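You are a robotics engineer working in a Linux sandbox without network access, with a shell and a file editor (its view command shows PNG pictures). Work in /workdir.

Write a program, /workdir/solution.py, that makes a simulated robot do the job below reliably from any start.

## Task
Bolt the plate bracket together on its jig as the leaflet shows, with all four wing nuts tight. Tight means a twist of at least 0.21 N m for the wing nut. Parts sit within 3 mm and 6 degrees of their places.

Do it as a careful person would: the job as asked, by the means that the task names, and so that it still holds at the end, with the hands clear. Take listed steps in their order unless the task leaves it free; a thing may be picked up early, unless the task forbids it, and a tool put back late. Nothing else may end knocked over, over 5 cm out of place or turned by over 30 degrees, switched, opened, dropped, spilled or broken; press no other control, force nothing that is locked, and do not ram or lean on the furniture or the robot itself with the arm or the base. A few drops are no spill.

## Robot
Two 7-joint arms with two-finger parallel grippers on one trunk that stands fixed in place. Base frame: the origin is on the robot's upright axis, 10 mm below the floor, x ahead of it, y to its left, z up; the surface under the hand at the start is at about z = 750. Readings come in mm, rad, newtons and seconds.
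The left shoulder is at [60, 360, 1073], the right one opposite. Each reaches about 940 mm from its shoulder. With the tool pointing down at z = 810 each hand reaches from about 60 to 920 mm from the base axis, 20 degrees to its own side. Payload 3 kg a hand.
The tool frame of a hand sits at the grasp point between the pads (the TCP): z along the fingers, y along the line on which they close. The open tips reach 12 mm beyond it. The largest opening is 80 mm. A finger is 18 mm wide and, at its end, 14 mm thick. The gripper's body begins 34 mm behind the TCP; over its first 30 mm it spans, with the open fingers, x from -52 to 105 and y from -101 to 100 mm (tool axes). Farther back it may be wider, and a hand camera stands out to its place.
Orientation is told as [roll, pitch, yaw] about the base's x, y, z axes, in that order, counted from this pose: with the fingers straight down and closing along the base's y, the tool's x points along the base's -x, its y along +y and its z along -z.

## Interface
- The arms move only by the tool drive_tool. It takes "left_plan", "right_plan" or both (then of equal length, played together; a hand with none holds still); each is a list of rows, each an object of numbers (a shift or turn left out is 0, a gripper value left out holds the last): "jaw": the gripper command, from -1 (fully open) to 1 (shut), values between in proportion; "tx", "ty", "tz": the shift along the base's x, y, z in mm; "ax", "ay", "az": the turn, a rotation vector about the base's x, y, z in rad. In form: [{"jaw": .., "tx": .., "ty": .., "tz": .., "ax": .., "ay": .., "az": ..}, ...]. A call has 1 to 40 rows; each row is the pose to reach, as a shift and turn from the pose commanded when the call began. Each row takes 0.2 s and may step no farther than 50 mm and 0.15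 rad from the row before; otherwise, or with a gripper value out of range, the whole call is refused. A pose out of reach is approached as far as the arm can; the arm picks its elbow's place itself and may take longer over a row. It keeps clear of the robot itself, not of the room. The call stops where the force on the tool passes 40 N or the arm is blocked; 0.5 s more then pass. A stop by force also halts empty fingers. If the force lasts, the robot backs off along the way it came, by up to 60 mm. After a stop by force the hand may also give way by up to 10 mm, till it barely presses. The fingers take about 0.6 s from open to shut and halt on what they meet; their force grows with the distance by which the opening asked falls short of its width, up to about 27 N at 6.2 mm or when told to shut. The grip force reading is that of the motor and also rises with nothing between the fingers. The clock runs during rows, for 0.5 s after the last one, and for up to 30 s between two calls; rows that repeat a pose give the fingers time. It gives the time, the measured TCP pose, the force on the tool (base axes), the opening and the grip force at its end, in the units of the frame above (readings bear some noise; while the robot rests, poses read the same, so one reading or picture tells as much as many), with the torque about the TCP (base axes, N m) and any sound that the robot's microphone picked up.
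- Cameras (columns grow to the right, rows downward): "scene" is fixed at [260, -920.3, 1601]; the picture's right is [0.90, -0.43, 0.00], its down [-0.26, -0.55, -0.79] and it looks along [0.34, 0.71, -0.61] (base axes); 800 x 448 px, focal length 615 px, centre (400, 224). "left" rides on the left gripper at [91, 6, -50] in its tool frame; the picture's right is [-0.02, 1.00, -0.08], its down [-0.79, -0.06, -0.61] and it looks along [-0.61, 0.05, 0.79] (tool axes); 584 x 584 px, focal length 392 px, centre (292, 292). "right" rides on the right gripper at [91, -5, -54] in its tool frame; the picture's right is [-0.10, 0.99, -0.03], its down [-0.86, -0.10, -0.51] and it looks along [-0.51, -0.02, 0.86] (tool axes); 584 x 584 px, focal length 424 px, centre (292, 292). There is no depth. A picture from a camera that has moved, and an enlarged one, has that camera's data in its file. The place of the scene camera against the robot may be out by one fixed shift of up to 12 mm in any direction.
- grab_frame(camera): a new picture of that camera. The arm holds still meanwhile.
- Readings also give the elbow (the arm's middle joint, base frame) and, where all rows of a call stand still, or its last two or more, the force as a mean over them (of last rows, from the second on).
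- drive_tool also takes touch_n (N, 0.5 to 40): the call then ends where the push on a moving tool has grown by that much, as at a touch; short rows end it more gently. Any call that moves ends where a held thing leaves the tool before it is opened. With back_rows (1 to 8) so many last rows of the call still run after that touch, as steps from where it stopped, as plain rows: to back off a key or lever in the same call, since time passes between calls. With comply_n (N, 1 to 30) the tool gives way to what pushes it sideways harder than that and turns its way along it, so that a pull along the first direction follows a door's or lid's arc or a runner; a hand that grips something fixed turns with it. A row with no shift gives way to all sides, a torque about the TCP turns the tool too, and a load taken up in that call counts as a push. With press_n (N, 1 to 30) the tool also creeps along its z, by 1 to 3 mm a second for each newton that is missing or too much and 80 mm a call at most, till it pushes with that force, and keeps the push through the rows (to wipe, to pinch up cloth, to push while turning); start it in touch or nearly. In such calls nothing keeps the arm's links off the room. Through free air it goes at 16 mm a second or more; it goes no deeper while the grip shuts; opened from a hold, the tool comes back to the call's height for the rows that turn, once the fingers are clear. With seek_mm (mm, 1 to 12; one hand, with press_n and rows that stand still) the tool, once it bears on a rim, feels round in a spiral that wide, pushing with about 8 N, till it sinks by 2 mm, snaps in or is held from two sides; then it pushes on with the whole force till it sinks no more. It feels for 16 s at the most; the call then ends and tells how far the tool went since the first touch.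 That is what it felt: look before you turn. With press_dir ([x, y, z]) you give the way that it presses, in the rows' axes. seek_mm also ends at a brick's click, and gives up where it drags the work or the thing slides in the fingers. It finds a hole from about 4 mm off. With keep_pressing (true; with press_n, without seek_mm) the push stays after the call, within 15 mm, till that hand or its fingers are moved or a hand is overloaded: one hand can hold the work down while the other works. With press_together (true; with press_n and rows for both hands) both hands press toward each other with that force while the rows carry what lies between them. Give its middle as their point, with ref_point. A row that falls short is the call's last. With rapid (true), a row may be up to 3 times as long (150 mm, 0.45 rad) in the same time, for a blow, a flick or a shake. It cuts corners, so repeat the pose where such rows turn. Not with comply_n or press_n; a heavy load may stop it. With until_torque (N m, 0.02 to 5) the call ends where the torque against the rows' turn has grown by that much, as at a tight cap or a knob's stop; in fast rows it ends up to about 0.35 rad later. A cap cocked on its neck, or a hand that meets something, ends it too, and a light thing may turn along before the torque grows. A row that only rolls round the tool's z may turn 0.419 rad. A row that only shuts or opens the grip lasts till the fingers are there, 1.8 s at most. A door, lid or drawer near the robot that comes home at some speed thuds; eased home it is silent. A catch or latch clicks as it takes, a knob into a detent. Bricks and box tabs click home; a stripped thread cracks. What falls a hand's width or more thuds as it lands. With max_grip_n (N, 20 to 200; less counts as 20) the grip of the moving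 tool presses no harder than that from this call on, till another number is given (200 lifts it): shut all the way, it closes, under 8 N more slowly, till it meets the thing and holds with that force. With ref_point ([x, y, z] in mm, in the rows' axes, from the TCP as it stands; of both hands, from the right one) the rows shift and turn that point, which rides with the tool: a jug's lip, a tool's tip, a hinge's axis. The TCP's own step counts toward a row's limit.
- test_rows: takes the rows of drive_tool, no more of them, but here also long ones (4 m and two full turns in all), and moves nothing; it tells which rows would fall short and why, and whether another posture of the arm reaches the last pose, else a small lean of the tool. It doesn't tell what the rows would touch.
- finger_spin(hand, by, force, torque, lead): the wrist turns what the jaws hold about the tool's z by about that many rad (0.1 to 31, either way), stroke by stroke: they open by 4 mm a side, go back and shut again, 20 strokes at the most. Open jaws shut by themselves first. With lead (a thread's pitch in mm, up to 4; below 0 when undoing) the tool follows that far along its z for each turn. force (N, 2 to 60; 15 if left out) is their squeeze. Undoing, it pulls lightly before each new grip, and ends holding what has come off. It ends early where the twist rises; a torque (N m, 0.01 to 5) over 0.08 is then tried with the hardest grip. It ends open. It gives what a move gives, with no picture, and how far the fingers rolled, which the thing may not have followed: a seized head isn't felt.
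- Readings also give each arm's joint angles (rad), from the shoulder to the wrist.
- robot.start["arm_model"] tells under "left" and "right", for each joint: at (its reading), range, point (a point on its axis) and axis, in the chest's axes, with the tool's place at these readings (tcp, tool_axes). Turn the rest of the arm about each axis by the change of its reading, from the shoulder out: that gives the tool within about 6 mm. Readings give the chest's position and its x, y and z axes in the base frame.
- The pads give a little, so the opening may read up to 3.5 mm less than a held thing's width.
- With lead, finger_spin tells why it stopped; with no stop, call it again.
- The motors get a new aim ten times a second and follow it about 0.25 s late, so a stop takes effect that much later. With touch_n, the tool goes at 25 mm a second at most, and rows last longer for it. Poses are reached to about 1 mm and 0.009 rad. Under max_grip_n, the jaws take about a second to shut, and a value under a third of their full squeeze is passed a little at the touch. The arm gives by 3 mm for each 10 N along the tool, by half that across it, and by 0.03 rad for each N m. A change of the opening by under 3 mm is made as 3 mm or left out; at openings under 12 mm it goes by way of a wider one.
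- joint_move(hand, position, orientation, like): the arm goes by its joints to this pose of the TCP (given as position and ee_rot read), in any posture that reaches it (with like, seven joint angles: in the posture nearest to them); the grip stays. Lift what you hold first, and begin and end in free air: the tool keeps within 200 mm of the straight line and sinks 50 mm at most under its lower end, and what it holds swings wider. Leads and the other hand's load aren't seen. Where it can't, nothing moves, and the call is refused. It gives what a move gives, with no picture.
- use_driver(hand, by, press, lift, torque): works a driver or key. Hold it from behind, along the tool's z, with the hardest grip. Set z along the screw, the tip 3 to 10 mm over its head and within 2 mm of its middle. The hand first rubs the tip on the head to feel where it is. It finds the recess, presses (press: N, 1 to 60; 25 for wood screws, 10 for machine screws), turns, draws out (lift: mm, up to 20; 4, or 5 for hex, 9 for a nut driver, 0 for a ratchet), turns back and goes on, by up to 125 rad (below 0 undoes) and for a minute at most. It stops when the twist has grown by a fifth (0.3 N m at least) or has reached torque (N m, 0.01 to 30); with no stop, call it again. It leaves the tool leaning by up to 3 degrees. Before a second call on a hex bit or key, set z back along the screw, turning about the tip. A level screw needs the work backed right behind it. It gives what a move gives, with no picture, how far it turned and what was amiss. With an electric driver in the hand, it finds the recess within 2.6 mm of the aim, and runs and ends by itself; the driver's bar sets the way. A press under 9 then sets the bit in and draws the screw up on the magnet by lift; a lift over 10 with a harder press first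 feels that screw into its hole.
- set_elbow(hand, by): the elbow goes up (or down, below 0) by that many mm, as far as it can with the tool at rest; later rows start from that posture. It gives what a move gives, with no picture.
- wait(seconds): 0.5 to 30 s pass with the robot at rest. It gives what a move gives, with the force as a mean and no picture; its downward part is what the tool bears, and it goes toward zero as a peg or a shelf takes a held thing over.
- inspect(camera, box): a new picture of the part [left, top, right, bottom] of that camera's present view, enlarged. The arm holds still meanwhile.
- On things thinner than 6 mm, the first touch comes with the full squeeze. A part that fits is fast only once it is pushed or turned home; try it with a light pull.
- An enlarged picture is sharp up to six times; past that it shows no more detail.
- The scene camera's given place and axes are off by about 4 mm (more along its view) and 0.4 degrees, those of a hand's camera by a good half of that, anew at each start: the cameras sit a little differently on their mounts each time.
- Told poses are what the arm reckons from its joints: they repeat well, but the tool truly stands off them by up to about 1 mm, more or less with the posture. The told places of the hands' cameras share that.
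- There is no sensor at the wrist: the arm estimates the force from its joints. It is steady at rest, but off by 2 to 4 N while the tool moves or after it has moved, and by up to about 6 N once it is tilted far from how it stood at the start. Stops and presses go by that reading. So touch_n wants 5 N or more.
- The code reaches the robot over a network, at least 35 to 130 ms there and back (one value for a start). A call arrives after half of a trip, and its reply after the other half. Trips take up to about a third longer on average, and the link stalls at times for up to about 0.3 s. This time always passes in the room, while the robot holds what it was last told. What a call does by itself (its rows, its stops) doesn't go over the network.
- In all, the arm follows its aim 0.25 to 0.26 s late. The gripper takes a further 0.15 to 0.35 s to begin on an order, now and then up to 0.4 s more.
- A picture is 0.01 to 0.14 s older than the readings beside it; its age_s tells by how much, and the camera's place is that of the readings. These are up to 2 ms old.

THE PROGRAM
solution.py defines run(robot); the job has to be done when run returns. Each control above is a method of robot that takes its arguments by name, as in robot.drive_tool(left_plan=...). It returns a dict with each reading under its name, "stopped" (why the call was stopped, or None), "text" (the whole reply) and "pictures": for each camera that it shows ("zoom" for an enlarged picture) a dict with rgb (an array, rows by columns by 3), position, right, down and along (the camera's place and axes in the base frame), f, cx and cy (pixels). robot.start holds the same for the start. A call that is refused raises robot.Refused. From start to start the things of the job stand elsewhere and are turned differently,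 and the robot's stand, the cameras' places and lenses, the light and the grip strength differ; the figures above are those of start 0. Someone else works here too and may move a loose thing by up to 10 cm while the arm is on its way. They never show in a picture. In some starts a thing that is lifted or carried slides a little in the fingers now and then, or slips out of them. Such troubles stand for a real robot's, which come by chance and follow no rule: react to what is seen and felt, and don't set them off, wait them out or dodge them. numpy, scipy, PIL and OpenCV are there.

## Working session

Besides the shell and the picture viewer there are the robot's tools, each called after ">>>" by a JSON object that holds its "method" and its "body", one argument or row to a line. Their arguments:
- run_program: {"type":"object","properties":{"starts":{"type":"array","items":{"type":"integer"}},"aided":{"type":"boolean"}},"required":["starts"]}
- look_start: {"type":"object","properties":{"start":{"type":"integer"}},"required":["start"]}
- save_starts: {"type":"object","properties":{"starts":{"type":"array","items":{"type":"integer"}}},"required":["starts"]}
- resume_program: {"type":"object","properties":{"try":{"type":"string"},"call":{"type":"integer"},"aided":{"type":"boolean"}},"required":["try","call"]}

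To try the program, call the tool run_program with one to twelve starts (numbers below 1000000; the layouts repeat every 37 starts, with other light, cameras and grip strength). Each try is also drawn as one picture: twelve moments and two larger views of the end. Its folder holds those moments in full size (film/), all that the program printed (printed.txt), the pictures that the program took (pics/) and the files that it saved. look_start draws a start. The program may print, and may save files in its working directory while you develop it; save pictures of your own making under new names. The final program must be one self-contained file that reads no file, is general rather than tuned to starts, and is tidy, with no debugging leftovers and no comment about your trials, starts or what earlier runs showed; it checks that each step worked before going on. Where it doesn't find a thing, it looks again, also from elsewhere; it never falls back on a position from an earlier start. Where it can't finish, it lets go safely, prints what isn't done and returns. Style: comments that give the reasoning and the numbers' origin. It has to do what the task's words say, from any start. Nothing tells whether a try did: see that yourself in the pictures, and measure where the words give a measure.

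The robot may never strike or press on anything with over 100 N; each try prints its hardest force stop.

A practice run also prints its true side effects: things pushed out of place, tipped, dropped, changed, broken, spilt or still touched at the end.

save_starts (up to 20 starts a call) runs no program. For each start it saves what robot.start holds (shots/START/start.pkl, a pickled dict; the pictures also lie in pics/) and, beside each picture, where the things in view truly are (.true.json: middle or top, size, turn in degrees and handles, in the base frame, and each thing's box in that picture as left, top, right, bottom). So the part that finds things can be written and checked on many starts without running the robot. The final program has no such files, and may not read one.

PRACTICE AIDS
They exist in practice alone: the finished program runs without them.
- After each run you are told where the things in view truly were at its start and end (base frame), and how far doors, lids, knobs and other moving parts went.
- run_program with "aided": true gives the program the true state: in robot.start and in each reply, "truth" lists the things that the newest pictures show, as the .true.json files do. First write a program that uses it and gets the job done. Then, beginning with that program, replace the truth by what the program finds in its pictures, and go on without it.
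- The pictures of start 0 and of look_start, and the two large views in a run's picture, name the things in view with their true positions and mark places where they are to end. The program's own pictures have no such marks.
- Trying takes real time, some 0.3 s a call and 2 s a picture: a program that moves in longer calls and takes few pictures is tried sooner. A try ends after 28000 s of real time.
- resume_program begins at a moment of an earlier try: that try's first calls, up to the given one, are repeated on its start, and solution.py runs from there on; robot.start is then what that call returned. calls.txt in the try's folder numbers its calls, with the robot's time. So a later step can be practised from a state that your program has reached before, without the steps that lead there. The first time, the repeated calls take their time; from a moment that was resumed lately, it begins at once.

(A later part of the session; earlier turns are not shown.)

```bash
cd /workdir && cat src/a_base.py src/b_shape.py src/c_kit.py
```

```text
import collections
import contextlib
import copy
import functools
import itertools

import cv2
import numpy as np
from scipy.optimize import least_squares, linprog
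from scipy.spatial.transform import Rotation

# ---------------------------------------------------------------------------
# Poses: 4x4 matrices in the base frame, mm and rad.
# ---------------------------------------------------------------------------

UP = np.array([0.0, 0.0, 1.0])
DEG = np.pi / 180


def shift(x, y=None, z=None):
    pose = np.eye(4)
    pose[:3, 3] = x if y is None else (x, y, z)
    return pose


def turn(x, y=None, z=None):
    pose = np.eye(4)
    pose[:3, :3] = cv2.Rodrigues(np.array(x if y is None else (x, y, z), float))[0]
    return pose


def inverse(pose):
    back = np.eye(4)
    back[:3, :3] = pose[:3, :3].T
    back[:3, 3] = -pose[:3, :3].T @ pose[:3, 3]
    return back


def apply(pose, points):
    return np.asarray(points, float) @ pose[:3, :3].T + pose[:3, 3]


def rotvec(pose):
    return Rotation.from_matrix(pose[:3, :3]).as_rotvec()


def placed(pose, point):
    """The pose's orientation at another point."""
    pose = pose.copy()
    pose[:3, 3] = point
    return pose


def about(point, rotation):
    """The motion that turns things about a point."""
    return shift(point) @ rotation @ shift(-np.asarray(point))


def unit(vector):
    return vector / np.maximum(np.linalg.norm(vector, axis=-1, keepdims=True), 1e-9)


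def wrap(angle, period=2 * np.pi):
    return (angle + period / 2) % period - period / 2


def heading(vector):
    return np.arctan2(vector[1], vector[0])


def tilt(pose):
    return np.arccos(np.clip(pose[2, 2], -1, 1))


def aligning(a, b):
    """The shortest turn that takes direction a to direction b."""
    axis = np.cross(a, b)
    return turn(unit(axis) * np.arctan2(np.linalg.norm(axis), np.dot(a, b)))


DOWN = turn(0, np.pi, 0)  # fingers straight down, hand camera on the robot's side
YAWS = [turn(0, 0, k * 15 * DEG) for k in range(24)]


# ---------------------------------------------------------------------------
# Shapes: unions of convex solids, with the edges that a camera can see.
# ---------------------------------------------------------------------------

def ring(radius, z, corners=24, x=0.0, y=0.0):
    angles = np.arange(corners) * 2 * np.pi / corners
    return np.c_[x + radius * np.cos(angles), y + radius * np.sin(angles), np.full(corners, z)]


def oblong(half_x, half_y, z, radius=0.0, x=0.0, y=0.0):
    """A rectangle, its corners rounded by the radius."""
    points = []
    for quarter, (sx, sy) in enumerate(((1, 1), (-1, 1), (-1, -1), (1, -1))):
        for angle in (quarter + np.linspace(0, 1, 5 if radius else 1)) * np.pi / 2:
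            points.append((x + sx * (half_x - radius) + radius * np.cos(angle),
                           y + sy * (half_y - radius) + radius * np.sin(angle), z))
    return np.array(points)


def prism(outline, height):
    return outline, outline + height * UP


def block(xs, ys, zs):
    return prism(oblong(np.ptp(xs) / 2, np.ptp(ys) / 2, min(zs), 0, np.mean(xs), np.mean(ys)), np.ptp(zs))


class Shape:
    """Solids are pairs of outlines joined corner by corner. Rims are outlines
    drawn on a face (the mouths of holes), each with that face's normal."""

    def __init__(self, solids, rims=(), spacing=0.8):
        self.solids, self.spacing = solids, spacing
        self.planes = []
        edges = []
        for low, high in solids:
            middle = (low.mean(0) + high.mean(0)) / 2
            low_next, high_next = np.roll(low, -1, 0), np.roll(high, -1, 0)
            sides = unit(np.cross(low_next - low, high - low))
            sides *= np.sign(np.sum(sides * (low - middle), 1))[:, None]
            cap = unit(np.cross(low, low_next).sum(0))
            cap *= np.sign(cap @ (high[0] - middle))
            self.planes.append((np.vstack([sides, cap, -cap]),
                                np.r_[np.sum(sides * low, 1), cap @ high[0], -cap @ low[0]]))
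            for i, side in enumerate(sides):
                edges += [(low[i], low_next[i], side, -cap), (high[i], high_next[i], side, cap),
                          (low[i], high[i], side, sides[i - 1])]
        for outline, normal in rims:
            edges += [(a, b, normal, np.zeros(3)) for a, b in zip(outline, np.roll(outline, -1, 0))]
        samples = []
        for a, b, one, other in edges:
            count = max(1, round(np.linalg.norm(b - a) / spacing))
            samples += [(a + (b - a) * (k + 0.5) / count, unit(b - a), one, other) for k in range(count)]
        self.points, self.tangents, self.one, self.other = np.array(samples).transpose(1, 0, 2)
        self.sharp = np.sum(self.one * self.other, 1) < np.cos(40 * DEG)
        self.corners = np.vstack([np.vstack(solid) for solid in solids])
        self.middle = (self.corners.min(0) + self.corners.max(0)) / 2
        self.radius = np.linalg.norm(self.corners - self.middle, axis=1).max()

    def hides(self, points, eye):
        """Which points have a solid between them and the eye (all in the shape's frame)."""
        hidden = np.zeros(len(points), bool)
        for normals, offsets in self.planes:
            room = offsets - 0.03 - points @ normals.T  # shrunk, so that no edge hides itself
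            rate = (eye - points) @ normals.T
            crossing = room / np.where(np.abs(rate) < 1e-9, 1e-9, rate)
            hidden |= np.where(rate < 0, crossing, 0).max(1) < np.where(rate < 0, 1, crossing).min(1)
        return hidden

    def distance(self, points):
        """A lower bound of each point's distance from the shape; below 0 inside."""
        return np.min([(points @ normals.T - offsets).max(1) for normals, offsets in self.planes], 0)

    def edges(self, pose, eye):
        """Points and tangents of the outline and the creases seen from the eye."""
        eye = apply(inverse(pose), eye)
        one = np.sum((eye - self.points) * self.one, 1) > 0
        other = np.sum((eye - self.points) * self.other, 1) > 0
        seen = np.flatnonzero((one ^ other) | (self.sharp & one & other))
        seen = seen[~self.hides(self.points[seen], eye)]
        # Edges seen end-on would crowd into a few pixels and count many times over.
        cells = np.round(unit(self.points[seen] - eye) * np.linalg.norm(self.middle - eye) / (0.7 * self.spacing))
        seen = seen[np.sort(np.unique(cells @ (1, 1e4, 1e8), return_index=True)[1])]
        return apply(pose, self.points[seen]), self.tangents[seen] @ pose[:3, :3].T

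    def ragged(self, pose):
        return False


# ---------------------------------------------------------------------------
# The kit, measured in close-up pictures. A part's frame has its origin in the
# middle of its foot and z up as it is assembled. The board's frame lies on the
# board's top under the middle of the jig, y along the row of sockets.
# ---------------------------------------------------------------------------

HEX = 1 / np.sqrt(3)  # a hexagon's corner radius for each mm across its flats
STATIONS = (-90.0, -30.0, 30.0, 90.0)  # sockets along the jig, holes along the plates
TABLE = -9.0
TABLE_EDGE = -255.0
TABLE_END = 580.0
JIG_TOP = 10.0
SOCKET_TOP = 21.6
SOCKET_FLOOR = 17.8
REST_TOP = 14.0
PEG_TOP = 9.7
BOLT_LENGTH = 38.8
PITCH = 1.0  # of an M6 thread
PEGS = [shift(-86, -170 - 58 * k, 0) for k in range(4)]
WOOD_RINGS = [shift(55, -170 - 58 * k, 0) for k in range(4)]
CRADLES = [shift(-136, 0, REST_TOP)] + [shift(-40, y, REST_TOP) @ turn(0, 0, np.pi / 2) for y in (200, 310)]
RESTS = [cradle @ shift(0, y, -REST_TOP) for cradle in CRADLES for y in (-60, 60)]  # two bear each sheet
LABEL = oblong(9, 60, 0, 0, -210.5)
SLOT_RIMS = [oblong(2.5, 15, 3, 2.4, x, y) for x in (-17, 17) for y in (-60, 60)]
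WING = np.array([(4, 1.1), (10.9, 3.3), (16.1, 11.1), (15.3, 14.8), (13.4, 16.5), (9.1, 15.9), (4, 6.1)])


def tube(radius, bore, height):
    """The solid and the two rims of a bored cylinder."""
    return [prism(ring(radius, 0), height)], [(ring(bore, 0), -UP), (ring(bore, height), UP)]


def sheet(thickness, slots):
    holes = [ring(3.6, thickness, 24, 0, y) for y in STATIONS]
    return Shape([prism(oblong(28, 104, 0, 9), thickness)], [(rim, UP) for rim in holes + slots], 2.0)


def wing_nut():
    hub, rims = tube(6.5, 3.25, 8.0)
    wings = [tuple(np.c_[side * WING[:, 0], np.full(len(WING), y), WING[:, 1]] for y in (-1.27, 1.27))
             for side in (1, -1)]
    return Shape(hub + wings, rims)


def bolt_end(length, radius=3.0):
    """The chamfered end of a bolt's shank, as far as it stands out."""
    chamfer = ring(radius, BOLT_LENGTH + 2 - radius)
    return [(ring(radius, BOLT_LENGTH - length), chamfer), (chamfer, ring(2, BOLT_LENGTH))]


class BoltShape(Shape):
    """A camera sees into a lying bolt's thread: the outline is ragged, and slimmer on average."""

    def __init__(self):
        head = [prism(ring(10 * HEX, 0, 6), 3.9)]
        super().__init__(head + bolt_end(BOLT_LENGTH - 3.9))
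        self.slim = Shape(head + bolt_end(BOLT_LENGTH - 3.9, 2.7))

    def ragged(self, pose):
        return abs(pose[2, 2]) < 0.8

    def edges(self, pose, eye):
        return self.slim.edges(pose, eye) if self.ragged(pose) else super().edges(pose, eye)

    @staticmethod
    def thread(pose, eye):
        """Points all over the shank, and the way that the thread runs there."""
        across = np.tile(unit(np.cross(pose[:3, 2], pose[:3, 3] - eye)), (70, 1))
        axis = apply(pose, np.outer(np.linspace(6, BOLT_LENGTH - 2, 70), UP))
        return axis + np.resize((-1.6, 0, 1.6), (70, 1)) * across, across


def leaflet():
    """A card that leans back, with the frame and the dark panel that are printed on it."""
    lean = turn(0, -60 * DEG, 0)
    drawn = [oblong(133, 205, 0, 0, 141), oblong(34, 92.5, 0, 0, 46, -102.5)]
    return Shape([tuple(apply(lean, face) for face in block((0, 305), (-214, 214), (-1, 0)))],
                 [(apply(lean, outline), lean[:3, 2]) for outline in drawn], 6)


BOARD = Shape([block((-225, 104), (-389, 389), (TABLE, 0))], [(LABEL, UP)], 2)
JIG = Shape([block((-45, 45), (-120, 120), (0, JIG_TOP))]
            + [prism(ring(10.4, JIG_TOP, 24, 0, y), SOCKET_TOP - JIG_TOP) for y in STATIONS], spacing=4)
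SOCKET = Shape([prism(ring(10.4, JIG_TOP), SOCKET_TOP - JIG_TOP)], [(ring(10.6 * HEX, SOCKET_TOP, 6), UP)], 0.6)
WOOD_RING = Shape(*tube(11, 6.5, 5))
PEG = Shape([prism(ring(5.3, 0), PEG_TOP), prism(ring(2.3, PEG_TOP), 2)])
REST = Shape([block((-24, 24), (-5, 5), (0, REST_TOP))])
LEAFLET = leaflet()
SLOTS = Shape([prism(rim, 0.01) for rim in SLOT_RIMS], spacing=2)
BOLT_TIP = Shape(bolt_end(6), spacing=0.4)
# Bolt and washer are of one metal, so the bolt's end alone is hard to make out on it.
BOLT_IN_WASHER = Shape(bolt_end(6.4) + [prism(ring(9, BOLT_LENGTH - 8), 1.6)], [(ring(3.3, BOLT_LENGTH - 6.4), UP)], 0.5)


class Kind:
    """A kind of part: how many there are, in how many turns about its axis it looks the
    same (24 for round), and how else it can lie or lean, as (tilt, roll) in degrees."""

    def __init__(self, name, shape, count, fold, lying=(), leaning=()):
        self.name, self.shape, self.count, self.fold = name, shape, count, fold
        self.height = shape.corners[:, 2].max()
        yaws = [turn(0, 0, yaw * DEG) for yaw in np.arange(0, 360, 7.5 if self.height > 30 else 15)]
        self.standing = [self.resting(yaw) for yaw in YAWS[:24 // fold]]
        self.lying, self.leaning = ([self.resting(yaw @ turn(0, lean * DEG, 0) @ turn(0, 0, roll * DEG))
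                                     for lean, roll in attitudes for yaw in yaws] for attitudes in (lying, leaning))
        self.steady_tilts = np.array([0] + [lean * DEG for lean, _ in lying])

    def rests_level(self, pose, slack=8):
        """Whether the part could stay in this attitude on a level top, give or take so many degrees."""
        return np.abs(self.steady_tilts - tilt(pose)).min() < slack * DEG

    def resting(self, attitude):
        """The pose with its middle over the origin and its lowest point on z = 0."""
        pose = placed(attitude, 0) @ shift(-self.shape.middle)
        return shift(0, 0, -apply(pose, self.shape.corners)[:, 2].min()) @ pose


BOLT = Kind("bolt", BoltShape(), 4, 6, [(93.4, 30)], [(lean, 30) for lean in (20, 45, 70, 116, 140, 165)])
PLATE = Kind("plate", sheet(3, SLOT_RIMS), 2, 2)
LINER = Kind("liner", sheet(5, []), 1, 2)
SPACER = Kind("spacer", Shape(*tube(9, 3.5, 16)), 4, 24, [(90, 0)], [(lean, 0) for lean in range(15, 90, 15)])
WASHER = Kind("washer", Shape(*tube(9, 3.3, 1.6)), 4, 24, [], [(lean, 0) for lean in range(15, 75, 15)])
NUT = Kind("wing nut", wing_nut(), 4, 2,  # it rests on its hub and one wing, both wings, or the wings alone
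           [(90, 73), (90, 90), (90, 107), (120, 90), (180, 0)],
           itertools.product(range(20, 161, 28), range(0, 180, 30)))
SHEETS, SMALL_PARTS = (PLATE, LINER), (BOLT, SPACER, WASHER, NUT)

# A part that is there has about 0.85 of its edges borne out; clutter seldom gives more than 0.45.
HINTED, SEEN, SURE = 0.38, 0.5, 0.72


class Part:
    def __init__(self, kind, pose, support, eye=None):
        self.kind, self.shape, self.pose, self.support = kind, kind.shape, pose, support
        self.eye = eye  # as long as it has been seen from one place only
        self.seat = None  # once it is fitted
        self.staged = False  # set down by the robot where it is easy to take
        self.failed_grips = []
        self.stuck = False  # no way to move it was found

    @property
    def middle(self):
        return apply(self.pose, self.shape.middle)

    @property
    def certain(self):
        """Whether one view is proof enough of it."""
        return self.support > SURE and self.kind.rests_level(self.pose)

    @property
    def upright(self):
        return tilt(self.pose) < 25 * DEG or self.kind in (PLATE, LINER, WASHER)
```

```bash
cd /workdir && cat src/d_view.py src/e_arm.py
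```

```text
# ---------------------------------------------------------------------------
# Seeing. Colours and light change and bright metal mirrors its surroundings,
# so things are found by their edges: those are crisp, while shadows and the
# wood's grain are soft.
# ---------------------------------------------------------------------------

def crisp_gradients(image):
    """Colour gradients along columns and rows, less their smooth part."""
    band = cv2.GaussianBlur(image, (0, 0), 1.0) - cv2.GaussianBlur(image, (0, 0), 4.0)
    return cv2.Sobel(band, -1, 1, 0, scale=1 / 8), cv2.Sobel(band, -1, 0, 1, scale=1 / 8)


def sample(image, pixels):
    pixels = (pixels - 0.5).astype(np.float32)  # a pixel's middle is half a pixel in
    return cv2.remap(image, pixels[..., 0], pixels[..., 1], cv2.INTER_LINEAR, borderMode=cv2.BORDER_REPLICATE)


def camera_pose(picture):
    left, _, right = np.linalg.svd(np.c_[picture["right"], picture["down"], picture["along"]])
    pose = shift(picture["position"])
    pose[:3, :3] = left @ right
    return pose


class View:
    """A picture, its camera's pose and the (shape, pose) pairs known to block it."""

    def __init__(self, rgb, focal, centre, pose, screens=()):
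        self.rgb, self.focal, self.centre, self.pose = rgb, focal, np.array(centre), pose
        self.screens = list(screens)
        self.reductions = {}

    @property
    def eye(self):
        return self.pose[:3, 3]

    def gradients(self):
        """Scaled so that 1 is a faint edge: three times the picture's grain."""
        across, down = crisp_gradients(self.rgb.astype(np.float32))
        grain = np.percentile(np.sqrt((across ** 2 + down ** 2).sum(2))[::3, ::3], 40)
        return np.array([across, down]) / max(3 * grain, 0.8)

    def edge_pixels(self):
        """A mask of thin edges, and the direction across the edge at each pixel."""
        across, down = self.gradients
        xx, yy, xy = (across * across).sum(2), (down * down).sum(2), (across * down).sum(2)
        strength, angle = np.sqrt(xx + yy), np.arctan2(2 * xy, xx - yy) / 2
        thin = cv2.Canny(*[(100 * strength * part).astype(np.int16) for part in (np.cos(angle), np.sin(angle))],
                         100, 160, L2gradient=True)
        return (thin > 0) & (strength > 0.3 * cv2.dilate(strength, np.ones((15, 15), np.uint8))), angle

    @property
    def strong_edges(self):
        """Edges without the ragged rims of shadows, which are under 6 grey levels a pixel."""
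        return self.edge_pixels[0] & (np.square(self.gradients).sum((0, 3)) > 2.5 ** 2)

    def masked(self, mask):
        """The view with the edges under a mask left out of any search."""
        view = View(self.rgb, self.focal, self.centre, self.pose, self.screens)
        view.gradients, view.edge_pixels = self.gradients, (self.edge_pixels[0] & (mask == 0), self.edge_pixels[1])
        return view

    def edge_distances(self):
        """For each of 12 directions, the distance (px) to the nearest edge that runs so."""
        edges, angle = self.edge_pixels
        distances = np.array([cv2.distanceTransform(
            (~(edges & (np.abs(wrap(angle - k * np.pi / 12, np.pi)) < 20 * DEG))).astype(np.uint8), cv2.DIST_L2, 3)
            for k in range(12)])
        distances[:, [0, -1]] = distances[:, :, [0, -1]] = 999  # the border stands for all that is beyond it
        return np.minimum(distances, 999)

    def seen_from(self, frame):
        """The same picture, with its poses counted from another frame."""
        view = copy.copy(self)
        view.pose = inverse(frame) @ self.pose
        view.screens = [(shape, inverse(frame) @ pose) for shape, pose in self.screens]
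        return view

    def smoothed(self, shape, pose):
        """The view in which a shape's outline is smooth: pixels of a third of its pitch blur a thread away."""
        factor = round(PITCH / 3 / self.pixel_size(pose[:3, 3]))
        if factor < 2 or not shape.ragged(pose):
            return self
        if factor not in self.reductions:
            self.reductions[factor] = View(cv2.resize(self.rgb, None, None, 1 / factor, 1 / factor, cv2.INTER_AREA),
                                           self.focal / factor, self.centre / factor, self.pose)
        view = self.reductions[factor]
        view.pose, view.screens = self.pose, self.screens
        return view

    def project(self, points):
        local = apply(inverse(self.pose), points)
        return self.centre + self.focal * local[..., :2] / np.maximum(local[..., 2:], 1)

    def fill(self, mask, solids, pose):
        for solid in solids:
            outline = self.project(apply(pose, np.vstack(solid))).clip(-30000, 30000)
            cv2.fillConvexPoly(mask, cv2.convexHull(outline.astype(np.int32)), 1)

    def trace(self, mask, shape, pose, margin, value):
        """Mark the pixels within the margin (mm) of the shape's edges."""
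        points = shape.edges(pose, self.eye)[0]
        for point in points[self.frames(self.project(points))]:
            cv2.circle(mask, self.project(point).astype(int).tolist(), int(1 + margin / self.pixel_size(point)), value, -1)

    def frames(self, pixels):
        return np.all((pixels > 4) & (pixels < np.array(self.rgb.shape[1::-1]) - 4), -1)

    def shows(self, points):
        seen = self.frames(self.project(points))
        for shape, pose in self.screens:
            back = inverse(pose)
            seen[seen] = ~shape.hides(apply(back, points[seen]), apply(back, self.eye))
        return seen

    def edge_offsets(self, shape, pose, reach):
        """For each visible edge point of the shape: the direction across the edge
        and across the line of sight, and how far that way (mm, up to the reach)
        the picture has an edge; NaN where it has none."""
        points, tangents = shape.edges(pose, self.eye)
        seen = self.shows(points)
        points, tangents = points[seen], tangents[seen]
        if not len(points):
            return points, tangents, np.zeros(0)
        sideways = unit(np.cross(tangents, points - self.eye))
        pixels = self.project(points)
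        along = unit(self.project(points + 0.1 * tangents) - pixels)
        normals = along[:, ::-1] * (1, -1)
        scale = np.sum((self.project(points + 0.1 * sideways) - pixels) * normals, 1) / 0.1
        span = max(2.0, reach * np.median(np.abs(scale)))
        steps = np.arange(-np.ceil(span) - 1, np.ceil(span) + 2)
        lines = pixels[:, None] + steps[:, None] * normals[:, None]
        across, down = (sample(gradient, lines) for gradient in self.gradients)
        nx, ny = normals.T[:, :, None, None]
        strength = np.linalg.norm(across * nx + down * ny, axis=2)
        askew = np.linalg.norm(across * ny - down * nx, axis=2)[:, 1:-1]
        before, here, after = strength[:, :-2], strength[:, 1:-1], strength[:, 2:]
        # The filter rings: a strong edge has side lobes of a fifth of its height.
        crest = cv2.dilate(strength, np.ones((1, 13), np.uint8))[:, 1:-1]
        peak = (here >= before) & (here > after) & (here > 1) & (here > 1.5 * askew) & (here > 0.3 * crest)
        merit = peak * np.minimum(here, 4) ** 0.5 * np.exp(-(steps[1:-1] / span) ** 2)
        rows, best = np.arange(len(points)), merit.argmax(1)
        before, here, after = before[rows, best], here[rows, best], after[rows, best]
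        found = steps[best + 1] + 0.5 * (before - after) / np.minimum(before - 2 * here + after, -1e-6)
        return points, sideways, np.where(merit[rows, best] > 0, found / scale, np.nan)

    def on_level(self, pixels, z):
        """Where the lines of sight through the pixels meet a height."""
        flat = (np.asarray(pixels, float) - self.centre) / self.focal
        rays = np.concatenate([flat, np.ones_like(flat[..., :1])], -1) @ self.pose[:3, :3].T
        return self.eye + rays * (z - self.eye[2]) / np.minimum(rays[..., 2:], -1e-3)

    def nearness(self, points, tangents, shifts, slack):
        """For each shift, how near (0 to 1) edge points come to edges in the picture that run their way."""
        seen = np.flatnonzero(self.shows(points))
        if len(seen) < 0.2 * len(points):
            return np.zeros(len(shifts))
        seen = seen[np.linspace(0, len(seen) - 1, 70).astype(int)]
        points = points[seen]
        along = self.project(points + 0.1 * tangents[seen]) - self.project(points)
        directions = np.round(np.arctan2(along[:, 0], -along[:, 1]) * 12 / np.pi).astype(int) % 12
        local = (apply(inverse(self.pose), points).T[:, None].astype(np.float32)
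                 + (shifts @ self.pose[:3, :3]).T[..., None].astype(np.float32))
        columns, rows = (np.clip(np.float32(self.centre[k]) + np.float32(self.focal) * local[k] / local[2], 0,
                                 self.rgb.shape[1 - k] - 1).astype(int) for k in (0, 1))
        gaps = self.edge_distances[directions, rows, columns] * np.float32(self.pixel_size(points.mean(0)) / slack)
        return np.mean(1 / (1 + gaps ** 2), 1)

    def likeness(self, shape, pose, shifts, slack):
        """For each shift of the pose, how much (0 to 1) the picture looks like the shape."""
        outline = self.smoothed(shape, pose).nearness(*shape.edges(pose, self.eye), shifts, slack)
        return self.with_thread(outline, shape, pose, shifts)

    def with_thread(self, score, shape, pose, shifts):
        """A lying bolt mirrors what it lies on and has little outline; its thread makes up for that."""
        if shape.ragged(pose):
            return 0.6 * score + 0.4 * self.nearness(*shape.thread(pose, self.eye), shifts, PITCH / 2)
        return score

    def pixel_size(self, point):
        return np.linalg.norm(point - self.eye) / self.focal

    def support(self, shape, pose):
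        """The share of the shape's visible edges that the picture bears out. The direction that is
        borne out least counts half: any long straight edge bears out those that run its way."""
        view = self.smoothed(shape, pose)
        slack = max(0.22, 0.9 * view.pixel_size(pose[:3, 3]))
        _, sideways, offsets = view.edge_offsets(shape, pose, slack)
        borne = np.abs(offsets) < slack
        share = borne.sum() / max(len(borne), 20)
        points, tangents = shape.edges(pose, self.eye)
        seen, every = ((across @ self.pose[:3, :3] @ ring(1, 0).T) ** 4
                       for across in (sideways, unit(np.cross(tangents, points - self.eye))))
        shares = share + (borne - share) @ seen / np.maximum(every.sum(0), 1)  # hidden edges count as average
        return np.max(self.with_thread((shares.mean() + shares.min()) / 2, shape, pose, np.zeros((1, 3))))

    def allows(self, shape, pose):
        """Whether a small part is all in the picture, isn't seen edge-on (any two lines look like
        that) and has few edges on it that aren't its own. Only a bolt has more: its thread."""
        inside = np.zeros(self.rgb.shape[:2], np.uint8)
        self.fill(inside, shape.solids, pose)
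        stray = inside.copy()
        self.trace(stray, shape, pose, 1, 0)
        edges = self.strong_edges
        plain = stray[edges].sum() <= 0.35 * cv2.dilate(inside, np.ones((5, 5), np.uint8))[edges].sum()
        return (self.frames(self.project(apply(pose, shape.corners))).all() and (plain or shape is BOLT.shape)
                and inside.sum() * self.pixel_size(pose[:3, 3]) ** 2 > 100)


def edge_equations(view, shape, pose, reach):
    """Weighted equations for a small shift and turn of the shape about its middle."""
    points, sideways, offsets = view.edge_offsets(shape, pose, reach)
    found = np.isfinite(offsets)
    points, sideways, offsets = points[found], sideways[found], offsets[found]
    noise = max(reach / 3, 0.5 * view.pixel_size(pose[:3, 3]))
    weights = 1 / np.sqrt(noise ** 2 + offsets ** 2) / 3  # neighbours' errors are alike: 9 count as one
    return points, sideways * weights[:, None], offsets * weights


def fit(views, shape, guess, doubt, reach=2.0):
    """Move the shape's edges onto the pictures' edges. The doubt is that of the guess:
    three shifts and three turns in the base's axes. Gives the pose and its support."""
    pose, moved = guess, np.zeros(6)
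    stiffness = np.diag(1 / np.square(doubt))
    for width in np.repeat(np.geomspace(reach, 0.3, 4), 2):
        middle = apply(pose, shape.middle)
        normal, pull = stiffness.copy(), -stiffness @ moved
        for view in views:
            points, sideways, offsets = edge_equations(view.smoothed(shape, pose), shape, pose, width)
            rows = np.c_[sideways, np.cross(points - middle, sideways)]
            normal += rows.T @ rows
            pull += rows.T @ offsets
        step = np.linalg.solve(normal, pull)
        moved += step
        pose = shift(step[:3]) @ about(middle, turn(step[3:])) @ pose
    return pose, np.mean([view.support(shape, pose) for view in views])


def grid(reach, step, axes=(0, 1)):
    """Shifts that fill a square or a cube along the axes."""
    line = np.arange(-int(reach / step), int(reach / step) + 1) * step
    shifts = np.zeros((len(line) ** len(axes), 3))
    shifts[:, axes] = list(itertools.product(line, repeat=len(axes)))
    return shifts


def search(views, shape, guesses, shifts, doubt, slack=1.0, tries=4):
    """The best fit among the guessed poses, each tried at all the shifts."""
    ranked = []
    for guess in guesses:
        likeness = sum(view.likeness(shape, guess, shifts, slack) for view in views)
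        ranked.append((likeness.max(), shift(shifts[likeness.argmax()]) @ guess))
    ranked.sort(key=lambda entry: -entry[0])
    return max((fit(views, shape, guess, doubt, 1.5 * slack) for _, guess in ranked[:tries]),
               key=lambda result: result[1])


def tumble(views, shape, pose, doubt, spans):
    """Fit a part that may lean on something: try attitudes up to each span (rad) from the best one so far."""
    best = fit(views, shape, pose, doubt, 1)
    for span in spans:
        while best[1] < SURE:
            middle = apply(best[0], shape.middle)
            guesses = [about(middle, turn(angles)) @ best[0]
                       for angles in itertools.product(np.linspace(-span, span, 5), repeat=3)]
            slack = np.sqrt(span * shape.radius / 11)
            other = search(views, shape, guesses, slack * grid(3, 1, range(1 + len(views))), doubt, slack)
            if other[1] < best[1] + 0.03:
                break
            best = other
    return best


def calibrate(views, shape, sightings):
    """Find the error of a camera's told mount from one landmark's pose as each view has
    it: all lines of sight must meet in one point. Gives the correction and that point."""
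    rays = [unit(apply(inverse(view.pose) @ pose, shape.corners.max(0) * UP)) for view, pose in zip(views, sightings)]
    point = np.mean([apply(pose, shape.corners.max(0) * UP) for pose in sightings], 0)

    def misfit(x):
        correction = shift(x[:3]) @ turn(x[3:6])
        misses = [np.cross(ray, apply(inverse(view.pose @ correction), x[6:])) for view, ray in zip(views, rays)]
        # Readings are steady to 0.1 mm; the mount is told to a few mm and 0.25 degrees.
        return np.r_[np.ravel(misses) / 0.15, x[:3] / 4, x[3:6] / 0.004]

    result = least_squares(misfit, np.r_[np.zeros(6), point], loss="soft_l1", f_scale=2)
    return shift(result.x[:3]) @ turn(result.x[3:6]), result.x[6:], result.fun[:-6] * 0.15


# ---------------------------------------------------------------------------
# An arm and its hand. The hand's solids follow the robot's data sheet.
# ---------------------------------------------------------------------------

def skin(solids, spacing):
    """Points that cover the faces of four-sided solids."""
    points = []
    for low, high in solids:
        counts = [int(np.ceil(np.linalg.norm(corner - low[0]) / spacing)) + 1 for corner in (low[1], low[3], high[0])]
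        shares = np.array(list(itertools.product(*[np.linspace(0, 1, count) for count in counts])))
        u, v, w = shares[((shares == 0) | (shares == 1)).any(1)].T[:, :, None]
        points.append(sum(share * (face[0] + u * (face[1] - face[0]) + v * (face[3] - face[0]))
                          for share, face in ((1 - w, low), (w, high))))
    return np.vstack(points)


FINGERTIP = 12.0  # beyond the TCP
PAD = 9.0  # half a finger's width
AIM_STEP = np.array([0.8] * 3 + [0.0087] * 3)  # the smallest shifts and turns that the arm makes
FINGER = Shape([block((-PAD, PAD), (0, 14), (-6, FINGERTIP)),
                (oblong(11, 6, -36, 0, 0, 21), oblong(10, 4, -6, 0, 0, 11.5))], spacing=50)
FINGER_SKIN = np.vstack([skin(FINGER.solids[:1], 3), skin(FINGER.solids[1:], 5)])
BODY_SKIN = np.vstack([skin([block((-31, 31), (-101, 101), (-100, -34)),  # the gripper's body
                             block((-52, -31), (-18, 18), (-85, -40)),  # its plug
                             block((72, 113), (-26, 26), (-85, -48))], 8),  # the camera
                       skin([block((-48, 48), (-48, 48), (-250, -100))], 16)])  # the wrist


@functools.lru_cache(None)
def finger_skin(opening):
    points = FINGER_SKIN + (0, opening / 2, 0)
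    return np.vstack([points, points * (-1, -1, 1)])


SHUT_TIPS = finger_skin(0)[finger_skin(0)[:, 2] == FINGERTIP]


class Setback(Exception):
    """A step went wrong; it may work after another look."""


class Arm:
    def __init__(self, robot, side):
        self.robot, self.side = robot, side
        self.read(robot.start)
        self.aim = self.pose  # the commanded pose, which the rows count from
        model = robot.start["arm_model"][side]
        self.shoulder = np.add(model["point"][0], robot.start["chest position"])
        self.roll_range = np.sort(np.array(model["range"][6]) * (1 if side == "left" else -1))
        self.wound_back = self.roll_range[1] - 0.8  # the roll from which nuts are turned
        self.easy_posture = model["at"]
        picture = robot.start["pictures"].get(side) or robot.grab_frame(camera=side)["pictures"][side]
        self.mount = inverse(self.pose) @ camera_pose(picture)
        self.focal, self.picture_size = picture["f"], len(picture["rgb"])
        self.correction = np.eye(4)  # of the camera's told mount
        self.stations = {}  # the sockets' poses as this arm's joints reckon them
        self.overview = self.jig_seen = None  # its place to look at the whole jig from, and the jig as seen from there
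        self.idle_torques = []  # readings about the vertical with nothing to resist
        self.load = self.grip = self.hold = None  # the part in the hand, how it was taken, its pose in the tool's frame

    def read(self, reply):
        self.pose = shift(reply[self.side + "_position"])
        self.pose[:3, :3] = Rotation.from_euler("xyz", reply[self.side + "_ee_rot"]).as_matrix() @ DOWN[:3, :3]
        self.force = np.array(reply[self.side + "_wrist_force"])
        self.torque = np.array(reply[self.side + "_torque"])
        self.width = reply[self.side + "_width"]
        self.joints = np.array(reply[self.side + "_joint angles"])
        return reply["stopped"]

    def bearing(self, point):
        return heading(point - self.shoulder)

    def attitude(self, pose):
        """The tool's lean from the vertical (a rotation vector) and its roll about
        its own axis, counted from the arm's bearing as the last joint counts it."""
        lean = aligning(-UP, pose[:3, 2])
        roll = heading(-(inverse(lean) @ pose)[:3, 0]) - self.bearing(pose[:3, 3])
        return rotvec(lean), wrap(roll - self.roll_range.mean()) + self.roll_range.mean()

    @property
    def roll(self):
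        return self.attitude(self.aim)[1]

    def posed(self, point, lean=(0, 0, 0), roll=0.0):
        return shift(point) @ turn(lean) @ turn(0, 0, self.bearing(point) + roll) @ DOWN

    def strain(self, pose):
        """0 for a pose that the arm takes with ease, about 1 for each joint near its limit,
        infinite beyond. The wrist lies 207 mm behind the TCP and 88 mm beside the tool's
        axis; upper arm and forearm span 719 mm. Close by, the forearm hangs steeply,
        and the wrist can't bend the tool outward past it."""
        along = pose[:3, 2]
        span = pose[:3, 3] - 207 * along - self.shoulder
        stretch = np.linalg.norm(span - 88 * unit(span - (span @ along) * along))
        roll = self.attitude(pose)[1]
        spare_roll = min(roll - self.roll_range[0], self.roll_range[1] - roll)
        outward = np.arcsin(along[:2] @ unit(span[:2]))
        if not 240 < stretch < 712 or spare_roll < 0.25 or outward > np.interp(stretch, (300, 700), (10, 50)) * DEG:
            return np.inf
        return np.interp(stretch, (240, 330, 670, 712), (1, 0, 0, 1)) + np.interp(spare_roll, (0.25, 0.8), (1, 0))

    def effort(self, pose):
        """The seconds that it takes to get to a pose."""
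        return max(np.linalg.norm(pose[:3, 3] - self.aim[:3, 3]) / 200, abs(self.attitude(pose)[1] - self.roll) / 0.7)

    def drive(self, poses, opening=None, stride=45.0, swing=0.14, rest=0, **options):
        """Go through the poses in rows of at most stride (mm) and swing (rad), then
        stand still for so many rows. Gives why the arm was stopped, or None."""
        path = [self.aim]
        for pose in poses:
            start = path[-1]
            way, angle = pose[:3, 3] - start[:3, 3], rotvec(pose @ inverse(start))
            count = int(max(1, np.ceil(np.linalg.norm(way) / stride), np.ceil(np.linalg.norm(angle) / swing)))
            path += [placed(turn(angle * share) @ start, start[:3, 3] + way * share)
                     for share in np.arange(1, count + 1) / count]
        path = path[1:] + path[-1:] * rest
        for first in range(0, len(path), 40):
            part = path[first:first + 40]
            rows = [dict(zip(("tx", "ty", "tz", "ax", "ay", "az"),
                             np.r_[pose[:3, 3] - self.aim[:3, 3], rotvec(pose @ inverse(self.aim))].tolist()))
                    for pose in part]
            if opening is not None:
                rows[0]["jaw"] = float(1 - opening / 40)
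            stopped = self.read(self.robot.drive_tool(**{self.side + "_plan": rows}, **options))
            self.aim = self.pose if stopped else part[-1]
            if stopped:
                return stopped
        return None

    def error(self, pose):
        return np.r_[pose[:3, 3] - self.pose[:3, 3], rotvec(pose @ inverse(self.pose))]

    def settle_at(self, pose, via=()):
        """Come as near to a pose in free air as the arm's steps allow; the aim keeps the correction."""
        stopped = self.drive([*via, pose], stride=12, rest=2)
        miss = self.error(pose)[:3]
        if not stopped and np.abs(miss[:2]).max() > 0.6:
            stopped = self.drive([shift(miss * (np.abs(miss) > 0.6)) @ pose], rest=2)
        return stopped

    def spin(self, angle, sink=0.0, step=0.4, opening=None, **options):
        """Roll about the tool's axis, clockwise as seen from above, and sink by so many mm meanwhile."""
        shares = np.linspace(0, 1, 2 + int(abs(angle) / step))[1:]
        poses = [shift(0, 0, -sink * share) @ self.aim @ turn(0, 0, angle * share) for share in shares]
        try:
            return self.drive(poses, opening, swing=0.41, rest=2, **options)
        except self.robot.Refused:  # only rows that the robot counts as pure rolls may be so long
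            return self.drive(poses, opening, rest=2, **options)

    @property
    def twisted(self):
        """Near its base the arm may swing its shoulder half round, and then works at its joints' limits."""
        return np.abs(self.joints[[0, 2]]).max() > 1.8

    def untwist(self):
        orientation = Rotation.from_matrix((self.aim @ DOWN)[:3, :3]).as_euler("xyz")
        with contextlib.suppress(self.robot.Refused):
            self.read(self.robot.joint_move(hand=self.side, position=self.aim[:3, 3].tolist(),
                                            orientation=orientation.tolist(), like=self.easy_posture))

    def set_opening(self, opening):
        self.drive([self.aim], opening, rest=2)

    def outline(self):
        """Points of the hand and its load, in the tool's frame."""
        load = [apply(self.hold, self.load.shape.corners)] if self.load else []
        return np.vstack([BODY_SKIN, finger_skin(round(self.width)), *load])

    def fingers(self):
        return [(FINGER, self.pose @ turn(0, 0, angle) @ shift(0, self.width / 2, 0)) for angle in (0, np.pi)]

    def look(self, points, margin):
        """An enlarged picture of the points with a margin (mm) round them."""
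        local = apply(inverse(self.pose @ self.mount @ self.correction), np.atleast_2d(points))
        pixels = self.picture_size / 2 + self.focal * local[:, :2] / local[:, 2:]
        side = np.ptp(pixels, axis=0).max() + 2 * margin * self.focal / local[:, 2].min()
        side = int(np.clip(side, self.picture_size / 6, self.picture_size))  # sharp up to six times
        corner = np.clip((pixels.min(0) + pixels.max(0) - side) / 2, 0, self.picture_size - side).astype(int)
        picture = self.robot.inspect(camera=self.side, box=np.r_[corner, corner + side].tolist())["pictures"]["zoom"]
        return View(picture["rgb"], picture["f"], (picture["cx"], picture["cy"]),
                    camera_pose(picture) @ self.correction, self.fingers())
```

```bash
cd /workdir && cat src/f_bench.py
```

```text
# ---------------------------------------------------------------------------
# What lies where on the bench.
# ---------------------------------------------------------------------------

SHEET_FACE = grid(100, 4) * (0.25, 1, 1)  # points all over a sheet's underside


class Relief:
    """The height of the topmost thing over each square mm of the table."""

    SIZE = (1400, 2000)
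    CORNER = np.array([0, -900])

    def __init__(self, table, things):
        self.heights = np.full(self.SIZE, table, np.float32)
        self.widened = {0: self.heights}
        for shape, pose in things:
            for solid, (normals, offsets) in zip(shape.solids, shape.planes):
                outline = apply(pose, np.vstack(solid))[:, :2] - self.CORNER
                low = np.floor(outline.min(0)).astype(int)
                mask = np.zeros(np.ceil(outline.max(0)).astype(int) - low + 1, np.uint8)
                cv2.fillConvexPoly(mask, cv2.convexHull(np.round(outline - low)[:, ::-1].astype(np.int32)), 1)
                cells = np.argwhere(mask) + low
                normals = normals @ pose[:3, :3].T
                upper = normals[:, 2] > 0.2
                normals, offsets = normals[upper], offsets[upper] + normals[upper] @ pose[:3, 3]
                tops = ((offsets - (cells + self.CORNER) @ normals[:, :2].T) / normals[:, 2]).min(1)
                cells = tuple(np.clip(cells, 0, np.array(self.SIZE) - 1).T)
                self.heights[cells] = np.maximum(self.heights[cells], tops)

    def under(self, points, margin=0):
        """The greatest height within the margin (mm) of each point."""
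        if margin not in self.widened:
            disc = cv2.getStructuringElement(cv2.MORPH_ELLIPSE, (2 * margin + 1,) * 2)
            self.widened[margin] = cv2.dilate(self.heights, disc)
        cells = (np.asarray(points)[..., :2] - self.CORNER + 0.5).astype(int)
        return self.widened[margin].take(cells @ (self.SIZE[1], 1), mode="clip")

    def clearance(self, points, margin):
        return np.min(points[:, 2] - self.under(points, margin))

    def drop(self, points, eye):
        """One view leaves a thing's distance open: the shift along the line of sight that brings it
        to bear on what lies under its middle."""
        shifts = np.outer(np.arange(-70, 70, 0.5), unit(points.mean(0) - eye))
        moved = np.vstack([np.r_[points[:, :2].mean(0), points[:, 2].min()], points]) + shifts[:, None]
        sunk = moved[..., 2] < self.under(moved)
        free = np.flatnonzero(~sunk[:sunk[:, 0].argmax()].any(1))
        return shifts[free[-1]] if len(free) else np.zeros(3)

    def landed(self, shape, pose, eye):
        points = apply(pose, shape.points[::5])
        points[:, :2] -= 1.5 * unit((points - points.mean(0))[:, :2])  # it may graze what stands beside it
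        return shift(self.drop(points, eye)) @ pose

    def laid(self, sheet_pose):
        """How a sheet comes to lie there: in the plane above all things that puts its middle lowest."""
        level = placed(turn(0, 0, heading(sheet_pose[:3, 1]) - np.pi / 2), sheet_pose[:3, 3])
        heights = self.under(apply(level, SHEET_FACE))
        rise_x, rise_y, level[2, 3] = linprog(UP, -(SHEET_FACE + UP), -heights, bounds=(None, None)).x
        return level @ aligning(UP, (-rise_x, -rise_y, 1))


class Bench:
    def __init__(self, board, leaflet_pose):
        self.level, self.leaflet = board[2, 3], leaflet_pose
        self.loose, self.fitted = [], []
        self.last_loss, self.searched = apply(board, (-60, -400, 0)), False  # a search starts among the pegs
        self.lay_board(board)

    def lay_board(self, board):
        self.board = board
        self.fixtures = [(JIG, board), (LEAFLET, self.leaflet)] + [
            (shape, board @ pose) for shape, poses in ((PEG, PEGS), (WOOD_RING, WOOD_RINGS), (REST, RESTS))
            for pose in poses]
        self.bare = self.relief([])

    def parts(self, without=None):
        return [part for part in self.loose + self.fitted if part is not without]

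    def things(self, parts):
        return self.fixtures + [(part.shape, part.pose) for part in parts]

    def relief(self, parts):
        return Relief(self.level + TABLE, [(BOARD, self.board)] + self.things(parts))

    def ground(self, without=None):
        """The relief of all that a part may lie on."""
        return self.relief([part for part in self.parts(without) if part.kind in SHEETS])

    def missing(self, kinds):
        return [kind for kind in kinds if sum(part.kind is kind for part in self.parts()) < kind.count]

    def on_table(self, points):
        x, y, _ = apply(inverse(self.board), points).T
        return (x > TABLE_EDGE) & (np.abs(y) < TABLE_END)

    def on_jig(self, part):
        x, y, _ = apply(inverse(self.board) @ part.pose, part.shape.points).T
        return np.any((np.abs(x) < 40) & (np.abs(y) < 115))

    def holds(self, part):
        """Whether a part is on the table, and not one of those drawn on the leaflet."""
        x, y, _ = apply(inverse(self.leaflet), part.middle)
        return self.on_table(part.middle) and (x < 0 or abs(y) > LEAFLET.corners[:, 1].max())

    def settle(self, part, pose):
        """Note a part's measured pose: either end up if both are alike, and on what
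        bears it. Gives False if that pose lies sunk in the ground, and so can't be."""
        if part.kind not in (BOLT, NUT) and pose[2, 2] < 0:
            pose = pose @ about(part.shape.middle, turn(np.pi, 0, 0))
        gap = self.ground(part).clearance(apply(pose, part.shape.corners), 0)
        part.pose = shift(0, 0, -gap) @ pose if abs(gap) < 2 else pose
        return np.mean(apply(pose, part.shape.corners)[:, 2] < self.bare.under(apply(pose, part.shape.corners)) - 2) < 0.1

    def is_new(self, part):
        return all(np.linalg.norm(other.middle - part.middle) > 8 + part.shape.radius / 8
                   for other in self.parts() if other.kind is part.kind)

    def add(self, part):
        """Note a newly seen part, unless a known one fills its place."""
        if self.is_new(part):
            self.settle(part, part.pose)
            self.loose.append(part)

    def strike(self, part):
        """Forget a part that isn't where it was."""
        (self.fitted if part in self.fitted else self.loose).remove(part)
        self.last_loss, self.searched = part.middle, False

    def unexplained(self, view):
        """The view without the edges of the known things."""
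        known, label = np.zeros((2, *view.rgb.shape[:2]), np.uint8)
        for shape, pose in [(BOARD, self.board)] + self.things(self.parts()) + view.screens:
            bears = shape in (BOARD, JIG, PLATE.shape, LINER.shape)  # something may lie on these
            view.fill(known, shape.solids[bears:], pose)
            if bears:
                view.trace(known, shape, pose, 0 if shape is BOARD else 2, 1)
        view.fill(label, [[LABEL]], self.board)
        if label.any():  # its print is black
            known |= label & (view.rgb.max(2) < 0.4 * np.percentile(view.rgb.max(2)[label > 0], 80))
        return view.masked(cv2.dilate(known, np.ones((11, 11), np.uint8)))

    def clue(self, view, examined):
        """The most marked new place where the view has edges of no known thing that run
        in more than one direction (shadows of long things run in one), or None."""
        edges = self.unexplained(view).strong_edges
        edges[edges] = self.on_table(view.on_level(np.argwhere(edges)[:, ::-1], self.level + TABLE))
        scale = 1 / view.pixel_size(view.on_level(np.array(edges.shape) / 2, self.level))
        angle = view.edge_pixels[1]
        total, cosine, sine = (cv2.GaussianBlur((edges * weight).astype(np.float32), (0, 0), 7 * scale) * scale
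                               for weight in (1, np.cos(2 * angle), np.sin(2 * angle)))
        crossing = total - np.hypot(cosine, sine)  # mm of edge for each square mm; a part has 0.06 or more
        crossing[crossing < 0.7 * cv2.dilate(crossing, np.ones((int(24 * scale),) * 2, np.uint8))] = 0
        for place in examined:
            cv2.circle(crossing, view.project(place).clip(-9999, 9999).astype(int).tolist(), int(17 * scale), 0, -1)
        place = view.on_level(cv2.minMaxLoc(crossing)[3], self.level + 8)
        return place + self.ground().drop(place[None] - 8 * UP, view.eye - 8 * UP) if crossing.max() > 0.025 else None

    def identify(self, view, place, kinds):
        """The small part that best explains the edges at a place, if any does."""
        ground, relief, pixel = self.ground(), self.relief(self.parts()), view.project(place)
        level = np.median(ground.under(place + grid(15, 5)))

        def match(kind, attitudes, span):
            shape, doubt = kind.shape, (3, 3, 1, span, span, 0.2)
            spots = view.on_level(pixel, level + np.array([apply(pose, shape.middle)[2:] for pose in attitudes]))
            guesses = [shift(x, y, level) @ pose for (x, y, _), pose in zip(spots, attitudes)]
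            pose, support = search([view], shape, guesses, grid(max(15, shape.radius), 1), doubt)
            if support > 0.25:
                pose, support = tumble([view], shape, ground.landed(shape, pose, view.eye), doubt, (span,))
            part = Part(kind, ground.landed(shape, pose, view.eye), support, view.eye)
            propped = kind.rests_level(pose, 20) or np.ptp(relief.under(part.middle + ring(shape.radius, 0))) > 1
            return [part] if support > SEEN and propped and self.holds(part) and view.allows(shape, pose) else []

        found = [part for kind in kinds for attitudes in (kind.standing, kind.lying) if attitudes
                 for part in match(kind, attitudes, 0.12)]
        if not any(part.certain for part in found) and np.ptp(relief.under(place + grid(24, 3))) > 1:
            found += [part for kind in self.missing(kinds) or kinds for part in match(kind, kind.leaning, 0.25)]
        return max(found, default=None,  # a washer's edges are a part of a spacer's: weigh by their length
                   key=lambda part: (part.support - 0.4) * len(part.shape.edges(part.pose, view.eye)[0]))

    def identify_sheet(self, view, place):
        """The best fit of a missing plate or liner within 200 mm of a place, if there is any."""
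        view, doubt, found = self.unexplained(view), (5, 5, 2, 0.03, 0.03, 0.1), []
        for level in (REST_TOP, 0, 30, 50):  # on its rests, on the board, or fallen across other things
            guesses = [shift(*place[:2], self.level + level) @ turn(0, 0, yaw * DEG) for yaw in range(0, 180, 3)]
            pose, support = search([view], LINER.shape, guesses, grid(200, 4), doubt, 2.5)
            if support < SURE:
                pose, support = tumble([view], LINER.shape, pose, (5, 5, 8, 0.2, 0.2, 0.1), (0.4, 0.1))
            slots = fit([view], SLOTS, pose @ shift(0, 0, 1), (1, 1, 1, 0.01, 0.01, 0.01))
            kind, pose = (PLATE, slots[0]) if slots[1] > HINTED else (LINER, pose)
            part = Part(kind, *fit([view], kind.shape, pose, doubt, 3), view.eye)
            if part.support > SEEN and self.missing([kind]) and self.holds(part) and self.is_new(part):
                found.append(part)
                if part.certain:
                    break
        return max(found, key=lambda part: part.support, default=None)
```

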